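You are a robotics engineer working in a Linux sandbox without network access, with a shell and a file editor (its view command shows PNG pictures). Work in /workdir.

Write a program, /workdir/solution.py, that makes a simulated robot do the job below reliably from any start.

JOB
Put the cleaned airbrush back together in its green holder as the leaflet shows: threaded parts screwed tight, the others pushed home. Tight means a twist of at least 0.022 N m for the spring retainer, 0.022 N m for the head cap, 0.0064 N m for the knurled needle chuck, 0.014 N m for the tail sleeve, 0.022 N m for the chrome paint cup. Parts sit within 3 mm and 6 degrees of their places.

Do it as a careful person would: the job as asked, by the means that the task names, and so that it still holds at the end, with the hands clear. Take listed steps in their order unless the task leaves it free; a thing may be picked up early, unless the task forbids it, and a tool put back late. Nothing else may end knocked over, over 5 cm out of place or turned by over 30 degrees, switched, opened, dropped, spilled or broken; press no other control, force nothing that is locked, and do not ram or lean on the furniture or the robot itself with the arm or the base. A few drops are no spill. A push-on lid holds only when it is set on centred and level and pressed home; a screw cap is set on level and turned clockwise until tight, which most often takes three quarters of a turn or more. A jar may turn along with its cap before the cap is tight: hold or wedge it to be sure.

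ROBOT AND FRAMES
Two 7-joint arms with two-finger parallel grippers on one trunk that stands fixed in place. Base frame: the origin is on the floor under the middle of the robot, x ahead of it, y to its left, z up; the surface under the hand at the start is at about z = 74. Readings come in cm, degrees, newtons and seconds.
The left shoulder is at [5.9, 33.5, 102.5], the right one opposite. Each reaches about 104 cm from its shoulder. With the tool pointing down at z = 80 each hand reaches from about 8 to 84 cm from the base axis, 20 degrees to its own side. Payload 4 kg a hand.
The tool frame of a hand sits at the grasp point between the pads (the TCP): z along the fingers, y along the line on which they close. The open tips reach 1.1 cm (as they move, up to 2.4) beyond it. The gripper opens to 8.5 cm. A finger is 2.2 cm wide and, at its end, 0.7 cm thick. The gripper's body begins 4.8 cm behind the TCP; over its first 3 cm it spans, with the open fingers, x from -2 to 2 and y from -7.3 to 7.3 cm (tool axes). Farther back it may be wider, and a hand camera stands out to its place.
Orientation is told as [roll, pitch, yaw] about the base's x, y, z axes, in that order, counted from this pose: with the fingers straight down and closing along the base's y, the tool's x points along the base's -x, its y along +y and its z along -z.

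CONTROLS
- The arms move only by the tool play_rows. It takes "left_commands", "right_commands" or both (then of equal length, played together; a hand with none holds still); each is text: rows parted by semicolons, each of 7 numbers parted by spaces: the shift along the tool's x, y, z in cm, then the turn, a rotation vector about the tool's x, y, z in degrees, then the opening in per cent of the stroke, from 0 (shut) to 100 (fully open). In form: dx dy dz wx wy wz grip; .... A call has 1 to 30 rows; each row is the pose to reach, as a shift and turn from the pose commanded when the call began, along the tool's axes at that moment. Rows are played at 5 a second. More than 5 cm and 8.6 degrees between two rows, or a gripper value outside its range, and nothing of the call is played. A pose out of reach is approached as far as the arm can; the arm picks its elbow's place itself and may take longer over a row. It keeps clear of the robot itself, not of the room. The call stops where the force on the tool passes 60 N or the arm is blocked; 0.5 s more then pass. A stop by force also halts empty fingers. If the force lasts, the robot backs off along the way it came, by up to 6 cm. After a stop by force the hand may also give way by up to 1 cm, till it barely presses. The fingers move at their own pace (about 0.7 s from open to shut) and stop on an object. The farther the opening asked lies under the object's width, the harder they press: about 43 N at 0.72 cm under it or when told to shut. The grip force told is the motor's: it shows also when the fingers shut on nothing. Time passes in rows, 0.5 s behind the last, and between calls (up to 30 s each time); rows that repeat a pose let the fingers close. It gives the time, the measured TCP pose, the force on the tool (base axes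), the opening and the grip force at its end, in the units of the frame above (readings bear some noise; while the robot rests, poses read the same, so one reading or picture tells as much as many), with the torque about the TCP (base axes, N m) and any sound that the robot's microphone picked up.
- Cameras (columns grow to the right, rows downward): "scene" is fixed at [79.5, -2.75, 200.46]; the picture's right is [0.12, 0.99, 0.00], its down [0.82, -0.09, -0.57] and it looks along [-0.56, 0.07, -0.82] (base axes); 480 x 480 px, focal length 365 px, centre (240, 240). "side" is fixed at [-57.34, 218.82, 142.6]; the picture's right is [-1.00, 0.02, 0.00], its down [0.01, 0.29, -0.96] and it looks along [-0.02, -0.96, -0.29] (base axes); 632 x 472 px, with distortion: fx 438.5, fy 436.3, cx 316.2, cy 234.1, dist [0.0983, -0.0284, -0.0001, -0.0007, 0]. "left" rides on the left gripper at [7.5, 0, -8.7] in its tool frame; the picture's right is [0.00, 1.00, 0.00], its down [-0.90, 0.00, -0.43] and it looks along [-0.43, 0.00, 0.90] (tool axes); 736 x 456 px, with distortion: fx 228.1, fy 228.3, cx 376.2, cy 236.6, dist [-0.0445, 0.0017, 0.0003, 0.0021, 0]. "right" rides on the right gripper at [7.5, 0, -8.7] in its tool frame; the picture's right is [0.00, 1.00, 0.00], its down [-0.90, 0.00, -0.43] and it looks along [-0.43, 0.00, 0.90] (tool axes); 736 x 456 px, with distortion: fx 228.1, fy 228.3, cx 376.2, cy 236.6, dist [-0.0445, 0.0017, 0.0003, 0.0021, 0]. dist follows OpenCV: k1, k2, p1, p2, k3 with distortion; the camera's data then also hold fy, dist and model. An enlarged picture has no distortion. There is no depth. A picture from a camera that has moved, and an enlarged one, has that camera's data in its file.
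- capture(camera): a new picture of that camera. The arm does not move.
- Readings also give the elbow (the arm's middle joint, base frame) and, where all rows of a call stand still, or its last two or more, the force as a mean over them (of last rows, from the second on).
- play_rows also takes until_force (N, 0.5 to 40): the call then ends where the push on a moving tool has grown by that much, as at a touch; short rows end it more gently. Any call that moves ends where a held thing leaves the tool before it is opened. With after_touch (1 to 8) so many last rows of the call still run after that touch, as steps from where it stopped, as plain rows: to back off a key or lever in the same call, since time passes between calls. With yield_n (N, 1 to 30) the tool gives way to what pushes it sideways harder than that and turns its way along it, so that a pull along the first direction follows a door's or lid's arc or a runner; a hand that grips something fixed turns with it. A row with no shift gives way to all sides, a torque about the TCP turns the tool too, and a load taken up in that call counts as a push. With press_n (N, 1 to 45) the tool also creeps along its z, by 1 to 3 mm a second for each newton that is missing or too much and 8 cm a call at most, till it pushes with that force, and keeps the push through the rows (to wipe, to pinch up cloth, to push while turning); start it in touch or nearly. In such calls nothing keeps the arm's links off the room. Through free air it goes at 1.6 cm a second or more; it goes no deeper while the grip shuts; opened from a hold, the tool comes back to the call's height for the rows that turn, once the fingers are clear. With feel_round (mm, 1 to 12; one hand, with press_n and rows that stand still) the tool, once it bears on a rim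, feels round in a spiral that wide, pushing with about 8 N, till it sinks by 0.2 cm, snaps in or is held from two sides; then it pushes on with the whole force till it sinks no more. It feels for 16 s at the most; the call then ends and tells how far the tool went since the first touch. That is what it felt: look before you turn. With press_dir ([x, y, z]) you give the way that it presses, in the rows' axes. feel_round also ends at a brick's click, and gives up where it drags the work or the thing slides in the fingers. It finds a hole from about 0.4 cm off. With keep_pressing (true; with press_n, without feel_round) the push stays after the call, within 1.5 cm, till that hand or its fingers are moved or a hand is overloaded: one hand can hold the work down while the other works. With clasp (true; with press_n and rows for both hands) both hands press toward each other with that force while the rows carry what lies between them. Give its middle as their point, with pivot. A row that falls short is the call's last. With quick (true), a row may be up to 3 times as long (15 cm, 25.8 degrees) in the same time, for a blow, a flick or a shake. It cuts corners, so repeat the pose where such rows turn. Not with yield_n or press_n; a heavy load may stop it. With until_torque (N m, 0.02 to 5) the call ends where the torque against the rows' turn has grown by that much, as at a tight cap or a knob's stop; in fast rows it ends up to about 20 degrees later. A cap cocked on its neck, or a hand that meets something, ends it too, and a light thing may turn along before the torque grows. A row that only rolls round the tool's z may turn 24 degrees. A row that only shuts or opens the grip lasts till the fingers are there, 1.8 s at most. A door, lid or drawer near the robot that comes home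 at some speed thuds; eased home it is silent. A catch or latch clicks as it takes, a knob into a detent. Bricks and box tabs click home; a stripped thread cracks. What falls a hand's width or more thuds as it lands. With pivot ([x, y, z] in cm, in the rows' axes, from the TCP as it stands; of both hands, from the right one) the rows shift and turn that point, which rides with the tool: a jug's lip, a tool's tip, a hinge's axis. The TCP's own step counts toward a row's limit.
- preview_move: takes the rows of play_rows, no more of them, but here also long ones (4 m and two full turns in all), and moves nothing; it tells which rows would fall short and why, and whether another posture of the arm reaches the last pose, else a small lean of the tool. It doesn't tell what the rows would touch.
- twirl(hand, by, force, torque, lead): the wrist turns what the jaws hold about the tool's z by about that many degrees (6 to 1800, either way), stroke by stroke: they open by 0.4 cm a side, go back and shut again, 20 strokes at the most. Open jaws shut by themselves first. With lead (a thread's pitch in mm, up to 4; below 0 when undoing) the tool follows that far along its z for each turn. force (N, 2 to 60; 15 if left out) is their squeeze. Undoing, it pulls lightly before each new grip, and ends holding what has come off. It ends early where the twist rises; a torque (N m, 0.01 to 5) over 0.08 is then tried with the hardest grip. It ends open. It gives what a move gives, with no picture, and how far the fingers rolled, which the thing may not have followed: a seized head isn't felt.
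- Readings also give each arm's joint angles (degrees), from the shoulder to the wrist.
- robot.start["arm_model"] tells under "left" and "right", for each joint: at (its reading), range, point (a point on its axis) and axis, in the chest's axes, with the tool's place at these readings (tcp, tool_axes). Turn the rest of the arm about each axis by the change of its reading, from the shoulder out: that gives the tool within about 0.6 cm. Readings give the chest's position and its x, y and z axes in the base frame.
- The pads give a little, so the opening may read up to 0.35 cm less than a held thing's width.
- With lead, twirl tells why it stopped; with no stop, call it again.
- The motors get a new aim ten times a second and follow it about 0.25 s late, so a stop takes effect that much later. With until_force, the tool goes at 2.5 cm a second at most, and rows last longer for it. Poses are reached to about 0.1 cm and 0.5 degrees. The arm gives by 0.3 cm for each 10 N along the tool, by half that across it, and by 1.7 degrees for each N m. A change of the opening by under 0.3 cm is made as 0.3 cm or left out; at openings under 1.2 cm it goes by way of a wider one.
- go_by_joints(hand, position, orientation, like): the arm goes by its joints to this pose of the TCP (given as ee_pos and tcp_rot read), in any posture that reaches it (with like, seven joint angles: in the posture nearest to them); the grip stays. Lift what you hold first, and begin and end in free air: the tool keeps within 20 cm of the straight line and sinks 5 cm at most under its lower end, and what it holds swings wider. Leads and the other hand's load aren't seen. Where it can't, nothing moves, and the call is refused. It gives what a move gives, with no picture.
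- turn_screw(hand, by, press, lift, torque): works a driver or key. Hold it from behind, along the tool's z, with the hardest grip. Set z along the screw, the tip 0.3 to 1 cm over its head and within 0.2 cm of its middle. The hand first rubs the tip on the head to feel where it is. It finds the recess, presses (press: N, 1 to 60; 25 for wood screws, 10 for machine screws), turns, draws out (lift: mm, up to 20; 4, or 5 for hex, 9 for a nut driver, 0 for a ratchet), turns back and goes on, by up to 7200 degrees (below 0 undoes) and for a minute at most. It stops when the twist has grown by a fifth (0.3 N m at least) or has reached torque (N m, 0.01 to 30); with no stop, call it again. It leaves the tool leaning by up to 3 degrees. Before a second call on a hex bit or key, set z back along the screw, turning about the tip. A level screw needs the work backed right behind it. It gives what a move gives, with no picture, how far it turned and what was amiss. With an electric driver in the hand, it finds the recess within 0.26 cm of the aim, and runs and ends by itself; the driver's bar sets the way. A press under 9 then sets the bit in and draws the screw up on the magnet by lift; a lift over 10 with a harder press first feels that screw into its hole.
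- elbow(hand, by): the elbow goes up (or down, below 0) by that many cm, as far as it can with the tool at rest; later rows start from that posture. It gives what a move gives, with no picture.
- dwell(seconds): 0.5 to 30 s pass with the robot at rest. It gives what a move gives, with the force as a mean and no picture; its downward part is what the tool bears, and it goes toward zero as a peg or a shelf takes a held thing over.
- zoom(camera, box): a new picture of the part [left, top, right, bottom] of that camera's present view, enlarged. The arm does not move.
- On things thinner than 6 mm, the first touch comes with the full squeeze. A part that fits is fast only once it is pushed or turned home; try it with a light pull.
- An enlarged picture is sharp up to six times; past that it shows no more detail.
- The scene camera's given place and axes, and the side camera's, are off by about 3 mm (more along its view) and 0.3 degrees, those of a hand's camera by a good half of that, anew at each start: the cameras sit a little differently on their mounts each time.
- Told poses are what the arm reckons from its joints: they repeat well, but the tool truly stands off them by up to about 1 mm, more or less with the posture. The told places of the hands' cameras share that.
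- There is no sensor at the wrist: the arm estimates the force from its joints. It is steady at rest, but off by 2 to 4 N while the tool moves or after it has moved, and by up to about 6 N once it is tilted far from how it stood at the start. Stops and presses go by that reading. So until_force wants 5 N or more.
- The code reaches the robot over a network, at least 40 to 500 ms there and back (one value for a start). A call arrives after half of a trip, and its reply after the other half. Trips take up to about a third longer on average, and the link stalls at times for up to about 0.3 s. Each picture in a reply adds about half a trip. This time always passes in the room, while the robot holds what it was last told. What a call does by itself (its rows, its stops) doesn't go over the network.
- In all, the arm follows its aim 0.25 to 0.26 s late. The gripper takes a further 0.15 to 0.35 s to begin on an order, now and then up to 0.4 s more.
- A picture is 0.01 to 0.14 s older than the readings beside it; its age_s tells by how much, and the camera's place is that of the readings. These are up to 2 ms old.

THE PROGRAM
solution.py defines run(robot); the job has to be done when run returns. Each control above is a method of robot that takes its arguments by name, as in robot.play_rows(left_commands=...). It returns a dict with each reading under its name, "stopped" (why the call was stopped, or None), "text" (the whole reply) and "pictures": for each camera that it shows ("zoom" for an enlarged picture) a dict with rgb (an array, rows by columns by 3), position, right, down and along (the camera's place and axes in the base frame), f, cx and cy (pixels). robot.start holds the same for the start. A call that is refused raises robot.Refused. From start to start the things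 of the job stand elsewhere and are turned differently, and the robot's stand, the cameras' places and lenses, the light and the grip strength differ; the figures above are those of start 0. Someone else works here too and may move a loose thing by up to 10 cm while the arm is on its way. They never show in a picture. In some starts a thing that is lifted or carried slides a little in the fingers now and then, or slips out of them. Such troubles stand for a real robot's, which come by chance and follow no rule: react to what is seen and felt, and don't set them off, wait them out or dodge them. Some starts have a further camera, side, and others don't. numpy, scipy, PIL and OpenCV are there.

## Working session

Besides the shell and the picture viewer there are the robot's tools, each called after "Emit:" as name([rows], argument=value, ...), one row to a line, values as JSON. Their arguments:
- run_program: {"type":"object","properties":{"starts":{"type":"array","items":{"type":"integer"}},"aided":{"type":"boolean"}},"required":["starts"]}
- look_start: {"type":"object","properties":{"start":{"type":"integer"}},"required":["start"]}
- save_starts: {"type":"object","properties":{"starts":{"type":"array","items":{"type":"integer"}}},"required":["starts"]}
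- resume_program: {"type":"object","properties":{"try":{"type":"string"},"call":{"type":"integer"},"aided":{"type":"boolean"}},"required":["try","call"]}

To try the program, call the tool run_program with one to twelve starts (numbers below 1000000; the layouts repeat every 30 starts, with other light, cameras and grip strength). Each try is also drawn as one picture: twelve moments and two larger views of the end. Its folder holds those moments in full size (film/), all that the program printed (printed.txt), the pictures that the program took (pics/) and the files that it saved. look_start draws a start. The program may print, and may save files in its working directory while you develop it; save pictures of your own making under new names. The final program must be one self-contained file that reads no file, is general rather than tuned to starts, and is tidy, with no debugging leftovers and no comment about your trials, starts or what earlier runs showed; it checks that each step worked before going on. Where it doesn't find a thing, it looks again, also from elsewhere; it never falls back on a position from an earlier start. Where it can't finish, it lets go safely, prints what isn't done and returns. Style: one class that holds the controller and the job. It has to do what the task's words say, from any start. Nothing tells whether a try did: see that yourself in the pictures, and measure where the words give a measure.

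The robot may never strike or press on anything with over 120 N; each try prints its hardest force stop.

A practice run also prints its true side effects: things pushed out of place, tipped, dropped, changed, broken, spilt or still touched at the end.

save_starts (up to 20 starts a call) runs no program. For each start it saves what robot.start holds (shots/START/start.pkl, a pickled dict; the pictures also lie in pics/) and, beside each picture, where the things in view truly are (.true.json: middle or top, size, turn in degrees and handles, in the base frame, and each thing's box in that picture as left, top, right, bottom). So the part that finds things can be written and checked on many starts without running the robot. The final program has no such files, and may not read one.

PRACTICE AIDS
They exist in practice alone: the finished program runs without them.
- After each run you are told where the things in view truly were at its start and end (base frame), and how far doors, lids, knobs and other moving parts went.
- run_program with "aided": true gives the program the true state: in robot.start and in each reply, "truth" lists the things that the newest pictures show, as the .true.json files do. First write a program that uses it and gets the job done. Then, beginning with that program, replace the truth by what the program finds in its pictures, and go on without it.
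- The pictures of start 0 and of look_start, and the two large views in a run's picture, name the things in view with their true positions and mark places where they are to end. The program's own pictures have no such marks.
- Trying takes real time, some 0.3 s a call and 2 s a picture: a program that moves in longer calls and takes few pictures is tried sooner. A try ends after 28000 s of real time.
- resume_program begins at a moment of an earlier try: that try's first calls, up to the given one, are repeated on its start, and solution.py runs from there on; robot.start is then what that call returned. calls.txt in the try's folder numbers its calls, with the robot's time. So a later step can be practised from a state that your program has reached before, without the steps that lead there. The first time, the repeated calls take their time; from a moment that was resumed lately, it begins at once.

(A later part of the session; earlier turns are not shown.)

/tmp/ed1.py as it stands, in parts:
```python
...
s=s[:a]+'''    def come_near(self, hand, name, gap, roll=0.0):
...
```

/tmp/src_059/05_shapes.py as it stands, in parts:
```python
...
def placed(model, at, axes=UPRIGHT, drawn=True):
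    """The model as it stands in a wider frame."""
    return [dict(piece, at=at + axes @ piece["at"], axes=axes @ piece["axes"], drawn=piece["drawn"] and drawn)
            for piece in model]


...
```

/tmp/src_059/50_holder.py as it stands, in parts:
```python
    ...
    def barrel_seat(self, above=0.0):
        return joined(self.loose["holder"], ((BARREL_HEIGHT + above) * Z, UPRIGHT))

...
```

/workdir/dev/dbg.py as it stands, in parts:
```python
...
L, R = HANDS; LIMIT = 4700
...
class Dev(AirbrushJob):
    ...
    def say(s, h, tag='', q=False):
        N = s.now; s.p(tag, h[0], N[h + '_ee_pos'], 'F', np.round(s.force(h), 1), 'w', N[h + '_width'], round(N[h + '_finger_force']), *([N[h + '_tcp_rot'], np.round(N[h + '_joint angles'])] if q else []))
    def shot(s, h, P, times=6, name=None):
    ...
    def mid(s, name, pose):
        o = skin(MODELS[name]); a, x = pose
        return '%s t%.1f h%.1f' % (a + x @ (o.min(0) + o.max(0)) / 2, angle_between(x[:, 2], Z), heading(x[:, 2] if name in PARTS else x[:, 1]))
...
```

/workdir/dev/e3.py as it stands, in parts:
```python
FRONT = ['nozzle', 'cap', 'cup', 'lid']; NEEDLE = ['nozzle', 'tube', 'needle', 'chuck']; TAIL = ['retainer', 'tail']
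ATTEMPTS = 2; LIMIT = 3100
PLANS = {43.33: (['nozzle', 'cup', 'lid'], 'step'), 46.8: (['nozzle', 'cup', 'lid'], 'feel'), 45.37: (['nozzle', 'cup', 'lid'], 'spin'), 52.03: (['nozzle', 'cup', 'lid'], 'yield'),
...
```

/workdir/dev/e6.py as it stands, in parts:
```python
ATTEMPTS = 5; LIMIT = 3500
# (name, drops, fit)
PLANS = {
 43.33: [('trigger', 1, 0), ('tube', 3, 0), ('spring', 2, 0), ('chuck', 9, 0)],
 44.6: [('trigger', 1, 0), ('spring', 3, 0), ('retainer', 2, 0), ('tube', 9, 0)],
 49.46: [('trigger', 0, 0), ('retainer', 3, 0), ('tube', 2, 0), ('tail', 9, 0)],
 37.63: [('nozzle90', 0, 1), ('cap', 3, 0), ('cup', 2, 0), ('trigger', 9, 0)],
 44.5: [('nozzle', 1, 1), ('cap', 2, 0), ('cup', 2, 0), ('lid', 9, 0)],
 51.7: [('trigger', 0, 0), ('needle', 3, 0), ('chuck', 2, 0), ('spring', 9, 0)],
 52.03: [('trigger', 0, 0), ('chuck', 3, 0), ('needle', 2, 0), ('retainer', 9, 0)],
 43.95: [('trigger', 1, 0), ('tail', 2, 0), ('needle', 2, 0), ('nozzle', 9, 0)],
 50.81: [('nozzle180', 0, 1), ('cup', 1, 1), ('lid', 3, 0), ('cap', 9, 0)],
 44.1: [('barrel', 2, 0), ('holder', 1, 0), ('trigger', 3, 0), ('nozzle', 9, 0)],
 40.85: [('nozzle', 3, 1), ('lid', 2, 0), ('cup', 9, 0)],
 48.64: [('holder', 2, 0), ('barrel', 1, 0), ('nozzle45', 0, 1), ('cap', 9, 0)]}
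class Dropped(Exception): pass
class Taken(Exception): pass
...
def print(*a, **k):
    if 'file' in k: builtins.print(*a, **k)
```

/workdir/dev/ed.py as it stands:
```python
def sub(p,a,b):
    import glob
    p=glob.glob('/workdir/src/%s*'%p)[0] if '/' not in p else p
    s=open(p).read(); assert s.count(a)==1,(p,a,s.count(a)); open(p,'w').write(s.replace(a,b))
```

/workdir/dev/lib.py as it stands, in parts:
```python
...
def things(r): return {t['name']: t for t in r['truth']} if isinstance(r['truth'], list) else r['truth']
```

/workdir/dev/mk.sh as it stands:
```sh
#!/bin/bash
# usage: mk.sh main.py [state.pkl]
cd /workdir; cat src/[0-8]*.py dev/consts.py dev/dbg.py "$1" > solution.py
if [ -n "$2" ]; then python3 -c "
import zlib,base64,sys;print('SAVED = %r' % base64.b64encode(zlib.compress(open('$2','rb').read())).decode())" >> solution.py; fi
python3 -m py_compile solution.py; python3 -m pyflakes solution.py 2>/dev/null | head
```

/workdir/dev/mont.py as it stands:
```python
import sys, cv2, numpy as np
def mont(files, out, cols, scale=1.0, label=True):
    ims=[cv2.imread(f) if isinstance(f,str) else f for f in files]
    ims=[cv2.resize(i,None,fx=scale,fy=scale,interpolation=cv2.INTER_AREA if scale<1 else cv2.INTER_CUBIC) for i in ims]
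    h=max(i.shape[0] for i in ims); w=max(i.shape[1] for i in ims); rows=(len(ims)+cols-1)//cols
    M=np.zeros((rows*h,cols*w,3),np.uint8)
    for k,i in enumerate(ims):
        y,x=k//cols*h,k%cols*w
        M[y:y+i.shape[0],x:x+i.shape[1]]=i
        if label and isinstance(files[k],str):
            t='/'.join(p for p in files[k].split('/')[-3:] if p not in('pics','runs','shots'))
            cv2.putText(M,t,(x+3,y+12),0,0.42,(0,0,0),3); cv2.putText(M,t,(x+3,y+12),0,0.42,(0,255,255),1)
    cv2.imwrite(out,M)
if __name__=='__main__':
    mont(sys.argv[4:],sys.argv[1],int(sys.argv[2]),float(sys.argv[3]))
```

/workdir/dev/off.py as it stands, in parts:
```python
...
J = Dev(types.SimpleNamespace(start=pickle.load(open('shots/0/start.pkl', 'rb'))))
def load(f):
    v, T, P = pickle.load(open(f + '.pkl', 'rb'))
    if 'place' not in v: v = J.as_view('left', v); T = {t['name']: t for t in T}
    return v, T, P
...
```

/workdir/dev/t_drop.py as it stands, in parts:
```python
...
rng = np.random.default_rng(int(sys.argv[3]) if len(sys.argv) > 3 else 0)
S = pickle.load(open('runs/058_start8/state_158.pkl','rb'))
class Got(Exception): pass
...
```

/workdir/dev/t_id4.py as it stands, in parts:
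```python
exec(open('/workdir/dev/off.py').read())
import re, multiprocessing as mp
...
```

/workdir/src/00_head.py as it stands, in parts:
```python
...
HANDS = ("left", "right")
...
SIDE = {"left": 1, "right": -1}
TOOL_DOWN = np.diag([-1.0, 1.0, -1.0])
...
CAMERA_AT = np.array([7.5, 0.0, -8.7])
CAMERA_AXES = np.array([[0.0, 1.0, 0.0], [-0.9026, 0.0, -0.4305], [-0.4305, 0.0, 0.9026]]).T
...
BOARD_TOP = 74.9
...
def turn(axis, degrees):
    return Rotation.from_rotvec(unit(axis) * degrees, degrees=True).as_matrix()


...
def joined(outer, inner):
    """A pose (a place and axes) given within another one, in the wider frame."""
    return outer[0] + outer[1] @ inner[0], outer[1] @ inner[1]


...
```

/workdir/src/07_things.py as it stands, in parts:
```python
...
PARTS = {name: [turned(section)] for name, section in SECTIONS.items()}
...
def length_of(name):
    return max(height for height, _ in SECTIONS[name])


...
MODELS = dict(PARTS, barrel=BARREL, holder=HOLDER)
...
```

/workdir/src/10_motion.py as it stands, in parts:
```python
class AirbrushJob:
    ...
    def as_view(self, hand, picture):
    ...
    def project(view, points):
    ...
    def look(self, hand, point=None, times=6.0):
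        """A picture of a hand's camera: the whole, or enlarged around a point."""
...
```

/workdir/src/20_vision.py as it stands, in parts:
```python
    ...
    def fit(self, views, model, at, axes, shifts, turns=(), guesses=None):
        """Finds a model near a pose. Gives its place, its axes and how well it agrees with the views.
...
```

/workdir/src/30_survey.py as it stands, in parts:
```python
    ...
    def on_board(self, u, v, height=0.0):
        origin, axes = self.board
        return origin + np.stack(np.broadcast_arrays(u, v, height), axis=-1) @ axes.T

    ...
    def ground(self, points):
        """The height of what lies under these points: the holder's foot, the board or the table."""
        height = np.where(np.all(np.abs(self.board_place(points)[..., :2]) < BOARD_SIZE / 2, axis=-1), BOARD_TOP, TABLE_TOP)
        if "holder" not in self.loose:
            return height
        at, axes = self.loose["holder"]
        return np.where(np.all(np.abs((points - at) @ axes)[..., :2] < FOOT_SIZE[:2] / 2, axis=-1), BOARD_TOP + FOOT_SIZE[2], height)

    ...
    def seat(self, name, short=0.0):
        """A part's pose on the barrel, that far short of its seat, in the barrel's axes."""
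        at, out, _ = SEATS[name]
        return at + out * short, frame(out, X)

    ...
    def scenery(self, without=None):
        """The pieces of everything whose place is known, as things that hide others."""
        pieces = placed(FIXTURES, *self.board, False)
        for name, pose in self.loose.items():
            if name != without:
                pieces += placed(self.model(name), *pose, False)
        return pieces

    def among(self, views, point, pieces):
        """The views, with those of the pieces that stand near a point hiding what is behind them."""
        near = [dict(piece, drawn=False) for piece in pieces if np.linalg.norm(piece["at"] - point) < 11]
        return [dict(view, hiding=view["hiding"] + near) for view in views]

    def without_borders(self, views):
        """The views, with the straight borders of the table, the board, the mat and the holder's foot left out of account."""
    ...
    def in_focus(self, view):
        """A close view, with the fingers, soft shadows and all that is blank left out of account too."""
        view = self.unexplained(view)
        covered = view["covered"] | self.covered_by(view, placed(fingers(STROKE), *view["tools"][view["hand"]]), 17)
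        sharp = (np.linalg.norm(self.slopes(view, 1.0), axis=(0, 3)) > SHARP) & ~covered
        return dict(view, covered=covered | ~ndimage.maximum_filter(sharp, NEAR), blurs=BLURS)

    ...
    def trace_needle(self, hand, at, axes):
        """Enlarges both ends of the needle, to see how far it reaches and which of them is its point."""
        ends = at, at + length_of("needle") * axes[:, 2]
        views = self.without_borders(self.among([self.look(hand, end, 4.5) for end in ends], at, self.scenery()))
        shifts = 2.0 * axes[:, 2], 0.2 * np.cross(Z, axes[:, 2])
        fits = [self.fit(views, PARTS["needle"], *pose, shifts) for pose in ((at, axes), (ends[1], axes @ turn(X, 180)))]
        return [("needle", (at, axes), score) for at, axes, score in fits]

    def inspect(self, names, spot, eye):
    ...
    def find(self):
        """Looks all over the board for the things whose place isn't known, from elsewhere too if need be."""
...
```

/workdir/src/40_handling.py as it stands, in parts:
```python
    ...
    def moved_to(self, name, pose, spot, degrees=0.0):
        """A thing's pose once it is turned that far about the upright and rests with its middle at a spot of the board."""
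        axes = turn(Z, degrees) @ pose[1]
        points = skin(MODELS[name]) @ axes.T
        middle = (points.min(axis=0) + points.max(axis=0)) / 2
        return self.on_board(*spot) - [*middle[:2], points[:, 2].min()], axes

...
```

View /workdir/v/a.png

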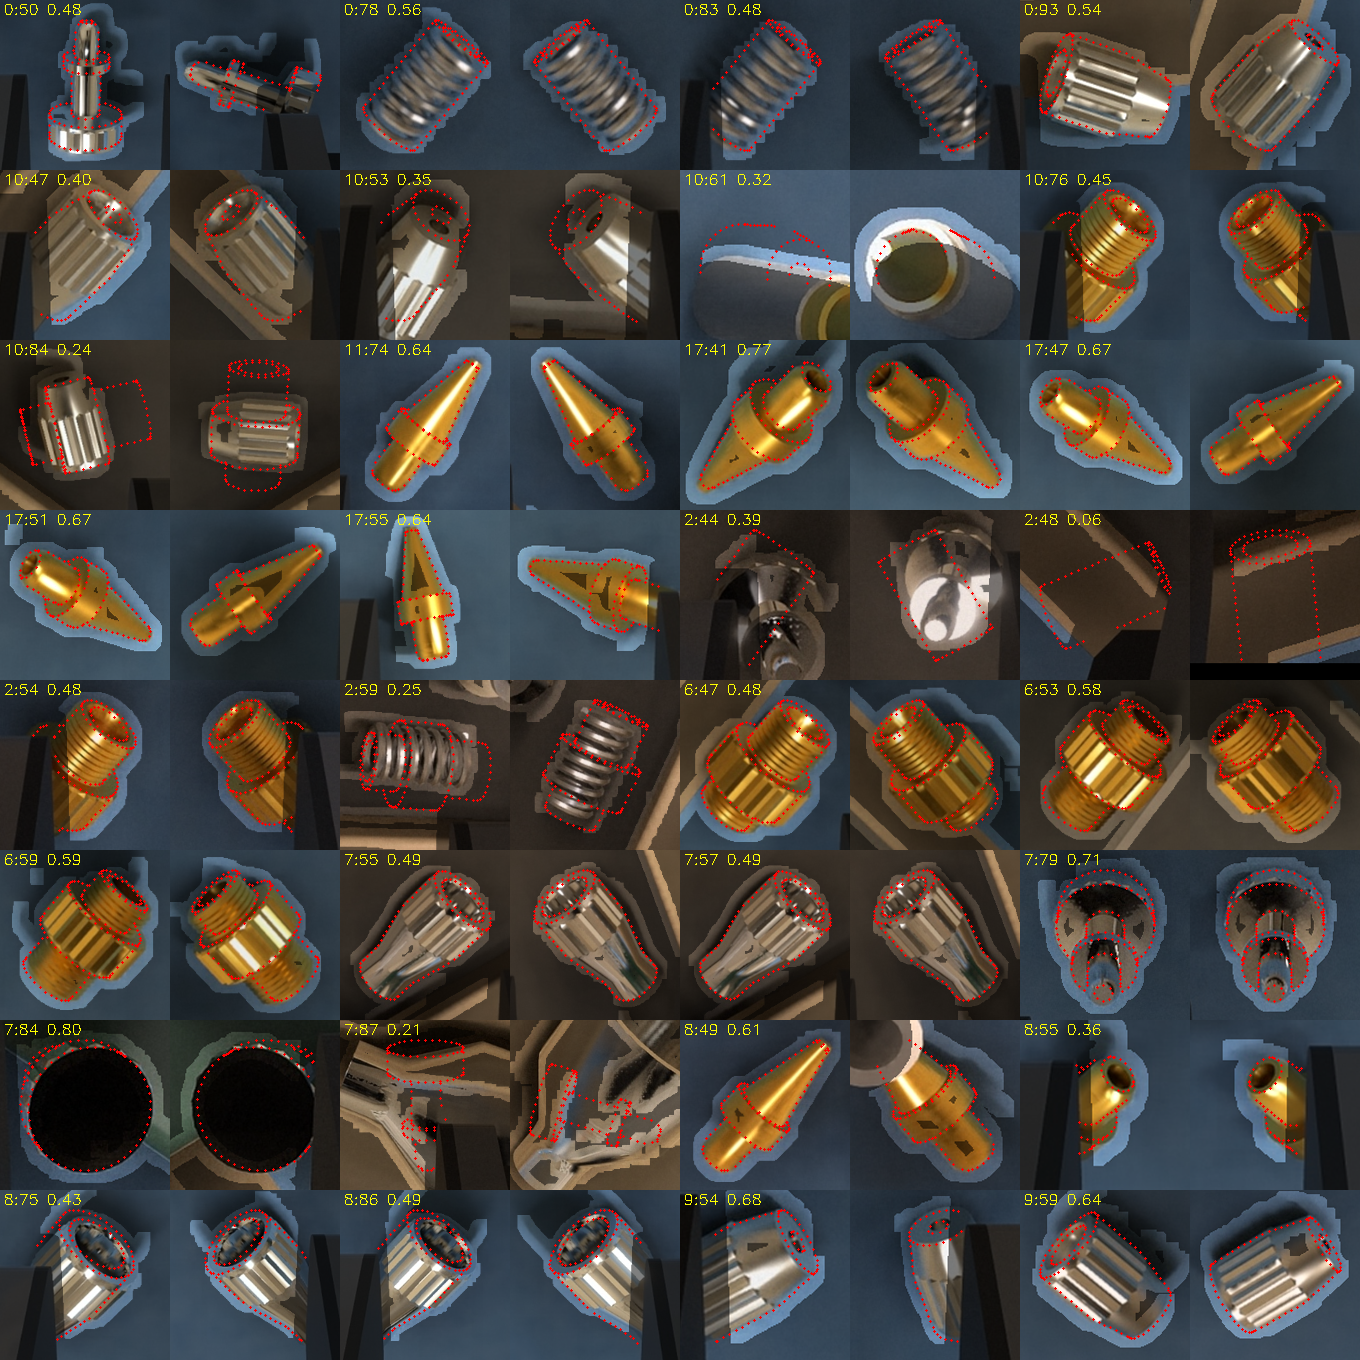

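```bash
cd /workdir && python3 - <<'E'
exec(open('dev/ed.py').read())
sub('30_', "> SHARP) & ~covered", "> 8) & ~covered")
sub('30_', "maximum_filter(sharp, NEAR), blurs=BLURS)", "maximum_filter(sharp, 15), blurs=(2.0, 3.0, 4.5))")
E
cat > dev/t_mock.py <<'E'
exec(open('/workdir/dev/off.py').read())
cv2.setNumThreads(1)
S = pickle.load(open('runs/058_start8/state_158.pkl','rb')); rng = np.random.default_rng(1)
class K(Dev):
    def __init__(s):
        s.__dict__.update(J.__dict__); s.__dict__.update(pickle.loads(pickle.dumps(S))); s.steadying = None; s.failed_grips = []; s.now = dict(s.now); s.things = {}
        for h in HANDS: s.aim[h] = s.on_board(0, 40 * SIDE[h], 31), TOOL_DOWN; s.opening[h] = 8.5; s.mount[h] = np.zeros(6)
    def checkpoint(s, t): pass
    def pose(s, h): return s.aim[h]
    def width(s, h): return s.opening[h]
    def play(s, hand, poses, opening=None, **k):
        s.ncall += 1; s.aim[hand] = poses[-1]
        if opening is not None: s.opening[hand] = opening
    def hop(s, hand, posture, pose=None): s.ncall += 1; s.aim[hand] = pose; s.now[hand + '_joint angles'] = posture; return True
    def call(s, control, camera, box):
        s.ncall += 1; place, axes = s.pose(camera); L = s.lens[camera]; k = 736 / (box[2] - box[0])
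        pic = dict(position=place + axes @ CAMERA_AT, right=axes @ CAMERA_AXES[:, 0], along=axes @ CAMERA_AXES[:, 2], f=L['f'] * k, cx=(L['cx'] - box[0]) * k, cy=(L['cy'] - box[1]) * k, rgb=None)
        v = s.as_view(camera, pic); im = np.full((456, 736, 3), 90, np.uint8); t = np.linspace(0, 6.28, 40)
        for name, pose in s.things.items():
            segs = []
            for p in placed(MODELS[name], *pose):
                for i, ((h0, r0), (h1, r1)) in enumerate(zip(p['section'], p['section'][1:])):
                    P = np.r_[np.c_[r0 * np.cos(t), r0 * np.sin(t), 0 * t + h0], np.c_[r1 * np.cos(t), r1 * np.sin(t), 0 * t + h1]] @ p['axes'].T + p['at']
                    segs.append((-np.linalg.norm(P.mean(0) - v['place']), i, P))
            for _, i, P in sorted(segs, key=lambda q: q[:2]):
                if ((P - v['place']) @ v['axes'][:, 2]).min() > 2: cv2.fillPoly(im, [cv2.convexHull(np.round(s.project(v, P) * 16).astype(np.int32))], (150 + 30 * (i % 4),) * 3, cv2.LINE_AA, 4)
        pic['rgb'] = np.clip(im + rng.normal(0, 2, im.shape), 0, 255).astype(np.uint8)
        return dict(pictures=dict(zoom=pic))
for name, spot, tilt in eval(sys.argv[1]):
    j = K(); t0 = time.time(); j.loose.pop(name, None)
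    if spot == 'seat': pose = joined(j.barrel_seat(), j.seat(name, 0.3)) if name != 'barrel' else j.barrel_seat()
    else:
        a, x = j.moved_to(name, (0, turn(Z, 50) @ turn(Y, tilt)), spot); pose = a + (j.ground(j.on_board(*spot)) - BOARD_TOP) * Z, x
    if name == 'barrel': j.barrel = None
    j.things[name] = pose; j.last_seen[name] = pose[0] + (0.5 if spot == 'seat' else 3)
    try: j.find()
    except Trouble as t: print(t)
    print('=====', name, j.mid(name, pose), '|', name in j.loose and j.mid(name, j.loose[name]), j.short, bool(j.barrel), j.ncall, '%.0fs' % (time.time() - t0))
E
export OMP_NUM_THREADS=1 OPENBLAS_NUM_THREADS=1; python3 dev/t_mock.py "[('needle',(-2,-3),90),('chuck',(-17,-8),90),('trigger','seat',0),('barrel','seat',0)]" > /tmp/m1.txt 2>&1 & python3 dev/t_mock.py "[('tube',(-4,-14),93),('cup','seat',0),('cup',(4,10),69),('spring',(-6,1),90)]" > /tmp/m2.txt 2>&1; wait; cut -c1-170 /tmp/m1.txt /tmp/m2.txt | tail -70
```

```text
#158 overview 17
#162 inspect
  #162 look_closely 1.44
    #171 -> at [37.61 -7.13 75.3 ] [37.61 -7.13 82.3 ]
  #173 -> needle s1.08 [39.81 -4.53 74.97] t89.7 h50.2 
  #173 -> needle s1.06 [39.87 -4.47 74.97] t90.3 h230.2 
===== needle [39.88 -4.46 74.97] t90.0 h50.0 | [39.81 -4.53 74.97] t89.7 h50.2 {} True 173 14s
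#158 look_at_seat chuck
#158 overview 17
#162 inspect
  #162 look_closely 6
    #171 -> at [25.46 -8.74 75.3 ] [25.46 -8.74 82.3 ]
  #171 -> chuck s0.92 [24.95 -9.43 74.44] t89.6 h50.0 
  #171 -> chuck s0.63 [24.93 -9.47 74.44] t83.4 h237.9 
===== chuck [24.94 -9.43 74.44] t90.0 h50.0 | [24.95 -9.43 74.44] t89.6 h50.0 {} True 171 5s
#158 look_at_seat trigger
  #158 look_closely 3.5
    #166 -> at [30.12  7.63 83.69] [30.12  7.63 90.69]
  #166 -> IN SEAT trigger 0.2973312512070663 
===== trigger [30.12  7.63 83.6 ] t0.0 h72.1 | False {'trigger': np.float64(0.2973312512070663)} True 166 1s
#158 look_at_seat barrel
  #158 look_closely 3.5
    #166 -> at [30.19  8.63 82.05] [30.19  8.63 89.05]
  #166 -> IN SEAT barrel None 
===== barrel [30.18  8.42 81.  ] t0.0 h86.1 | False {} True 166 1s
#158 look_at_seat tube
#158 overview 17
#162 back_on_stand tube
  #164 -> s0.04 
#164 inspect
  #164 look_closely 3.6
    #173 -> at [ 36.78 -16.86  75.3 ] [ 36.78 -16.86  82.3 ]
  #173 -> tube s1.02 [ 37.98 -15.39  75.25] t94.1 h49.7 
  #173 -> tube s0.84 [ 38.27 -15.04  75.25] t85.4 h229.5 
===== tube [ 37.99 -15.38  75.25] t93.0 h50.0 | [ 37.98 -15.39  75.25] t94.1 h49.7 {} True 173 8s
#158 look_at_seat cup
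  #158 look_closely 3.5
    #166 -> at [30.31  9.78 85.43] [30.31  9.78 92.43]
  #166 -> IN SEAT cup 0.32879275448573253 
===== cup [30.27  9.77 84.85] t0.0 h72.1 | False {'cup': np.float64(0.32879275448573253)} True 166 1s
#158 look_at_seat cup
#158 overview 17
#162 recognise right
  #164 -> cup s0.86 [45.56  8.29 76.03] t72.0 h50.4 
===== cup [45.56  8.3  76.03] t69.0 h50.0 | [45.56  8.29 76.03] t72.0 h50.4 {} True 164 4s
#158 look_at_seat spring
#158 overview 17
#162 inspect
  #162 look_closely 6
    #171 -> at [35.67 -0.61 75.3 ] [35.67 -0.61 82.3 ]
  #171 -> spring s0.31 [35.71 -0.67 75.6 ] t4.7 h77.7 
  #171 -> spring s0.18 [35.87 -0.56 75.31] t76.5 h220.5 
#171 look_at_seat spring
  #171 look_closely 3.5
    #181 -> at [29.83  3.36 82.06] [29.83  3.36 89.06]
#181 overview 25
#186 inspect
  #186 look_closely 6
    #195 -> at [35.75 -0.54 75.3 ] [35.75 -0.54 82.3 ]
  #195 -> spring s0.31 [35.71 -0.67 75.6 ] t5.4 h73.6 
  #195 -> spring s0.21 [35.82 -0.95 75.31] t89.4 h320.4 
#195 look_at_seat spring
#195 overview 9
#200 inspect
  #200 look_closely 6
    #209 -> at [35.58 -0.67 75.3 ] [35.58 -0.67 82.3 ]
  #209 -> spring s0.32 [35.71 -0.68 75.6 ] t4.8 h81.2 
  #209 -> spring s0.21 [35.98 -0.53 75.31] t83.2 h217.1 
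not to be found: spring
===== spring [35.89 -0.45 75.31] t90.0 h50.0 | False {} True 209 25s
```

```bash
cd /workdir && python3 - <<'E'
exec(open('dev/ed.py').read())
sub('30_', '''        ends = at, at + length_of("needle") * axes[:, 2]
        views = self.without_borders(self.among([self.look(hand, end, 4.5) for end in ends], at, self.scenery()))
        shifts = 2.0 * axes[:, 2], 0.2 * np.cross(Z, axes[:, 2])
        fits = [self.fit(views, PARTS["needle"], *pose, shifts) for pose in ((at, axes), (ends[1], axes @ turn(X, 180)))]
        return [("needle", (at, axes), score) for at, axes, score in fits]
''', '''        span, shifts = length_of("needle") * axes[:, 2], np.array([2.0 * axes[:, 2], 0.2 * np.cross(Z, axes[:, 2])])
        views = self.without_borders(self.among([self.look(hand, end, 4.5) for end in (at, at + span)], at, self.scenery()))
        at, axes, score = self.fit(views, PARTS["needle"], at, axes, shifts)
        views = [dict(view, near=(end, 1.4)) for view, end in zip(views, (at, at + span))]
        fits = [self.fit(views, PARTS["needle"], *pose, 0.3 * shifts) for pose in ((at, axes), (at + span, axes @ turn(X, 180)))]
        return [("needle", max(fits, key=lambda found: found[2])[:2], score)]
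''')
s = open('dev/e6.py').read()
a, b = s.index('PLANS = {'), s.index('class Dropped')
s = s[:a] + '''PLANS = {
 43.33: [('trigger', 1, 1), ('tube', 1, 1), ('spring', 1, 1), ('retainer', 1, 1), ('chuck', 9, 0)],
 45.37: [('trigger', 2, 0), ('spring', 2, 0), ('retainer', 2, 0), ('tube', 9, 0)],
 49.46: [('trigger', 0, 0), ('tube', 3, 0), ('retainer', 2, 0), ('tail', 9, 0)],
 37.63: [('cap', 3, 0), ('cup', 2, 0), ('trigger', 9, 0)],
 44.5: [('nozzle', 1, 1), ('cap', 1, 1), ('cup', 2, 0), ('lid', 9, 0)],
 51.7: [('trigger', 0, 0), ('needle', 3, 0), ('chuck', 2, 0), ('spring', 9, 0)],
 52.03: [('trigger', 0, 0), ('needle', 2, 0), ('chuck', 3, 0), ('retainer', 9, 0)],
 43.95: [('trigger', 2, 0), ('needle', 2, 0), ('nozzle', 2, 0), ('tail', 9, 0)],
 50.81: [('cup', 1, 1), ('lid', 2, 1), ('cap', 9, 0)],
 44.1: [('barrel', 2, 0), ('holder', 1, 0), ('trigger', 3, 0), ('nozzle', 9, 0)],
 44.22: [('cup', 2, 0), ('lid', 2, 0), ('nozzle', 2, 0), ('spring', 9, 0)],
 48.64: [('holder', 2, 0), ('barrel', 1, 0), ('nozzle45', 0, 1), ('cap', 9, 0)]}
''' + s[b:]
s = s.replace('LIMIT = 3500', 'LIMIT = 3100')
open('dev/e6.py', 'w').write(s)
E
export OMP_NUM_THREADS=1; python3 dev/t_mock.py "[('needle',(-2,-3),90)]" | cut -c1-150; dev/mk.sh dev/e6.py; rm -rf /tmp/src_060; cp -r src /tmp/src_060
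```

```text
#158 look_at_seat needle
#158 overview 17
#162 inspect
  #162 look_closely 1.44
    #171 -> at [37.61 -7.13 75.3 ] [37.61 -7.13 82.3 ]
  #173 -> needle s1.08 [39.86 -4.47 74.97] t89.7 h50.2 
===== needle [39.88 -4.46 74.97] t90.0 h50.0 | [39.86 -4.47 74.97] t89.7 h50.2 {} True 173 13s
```

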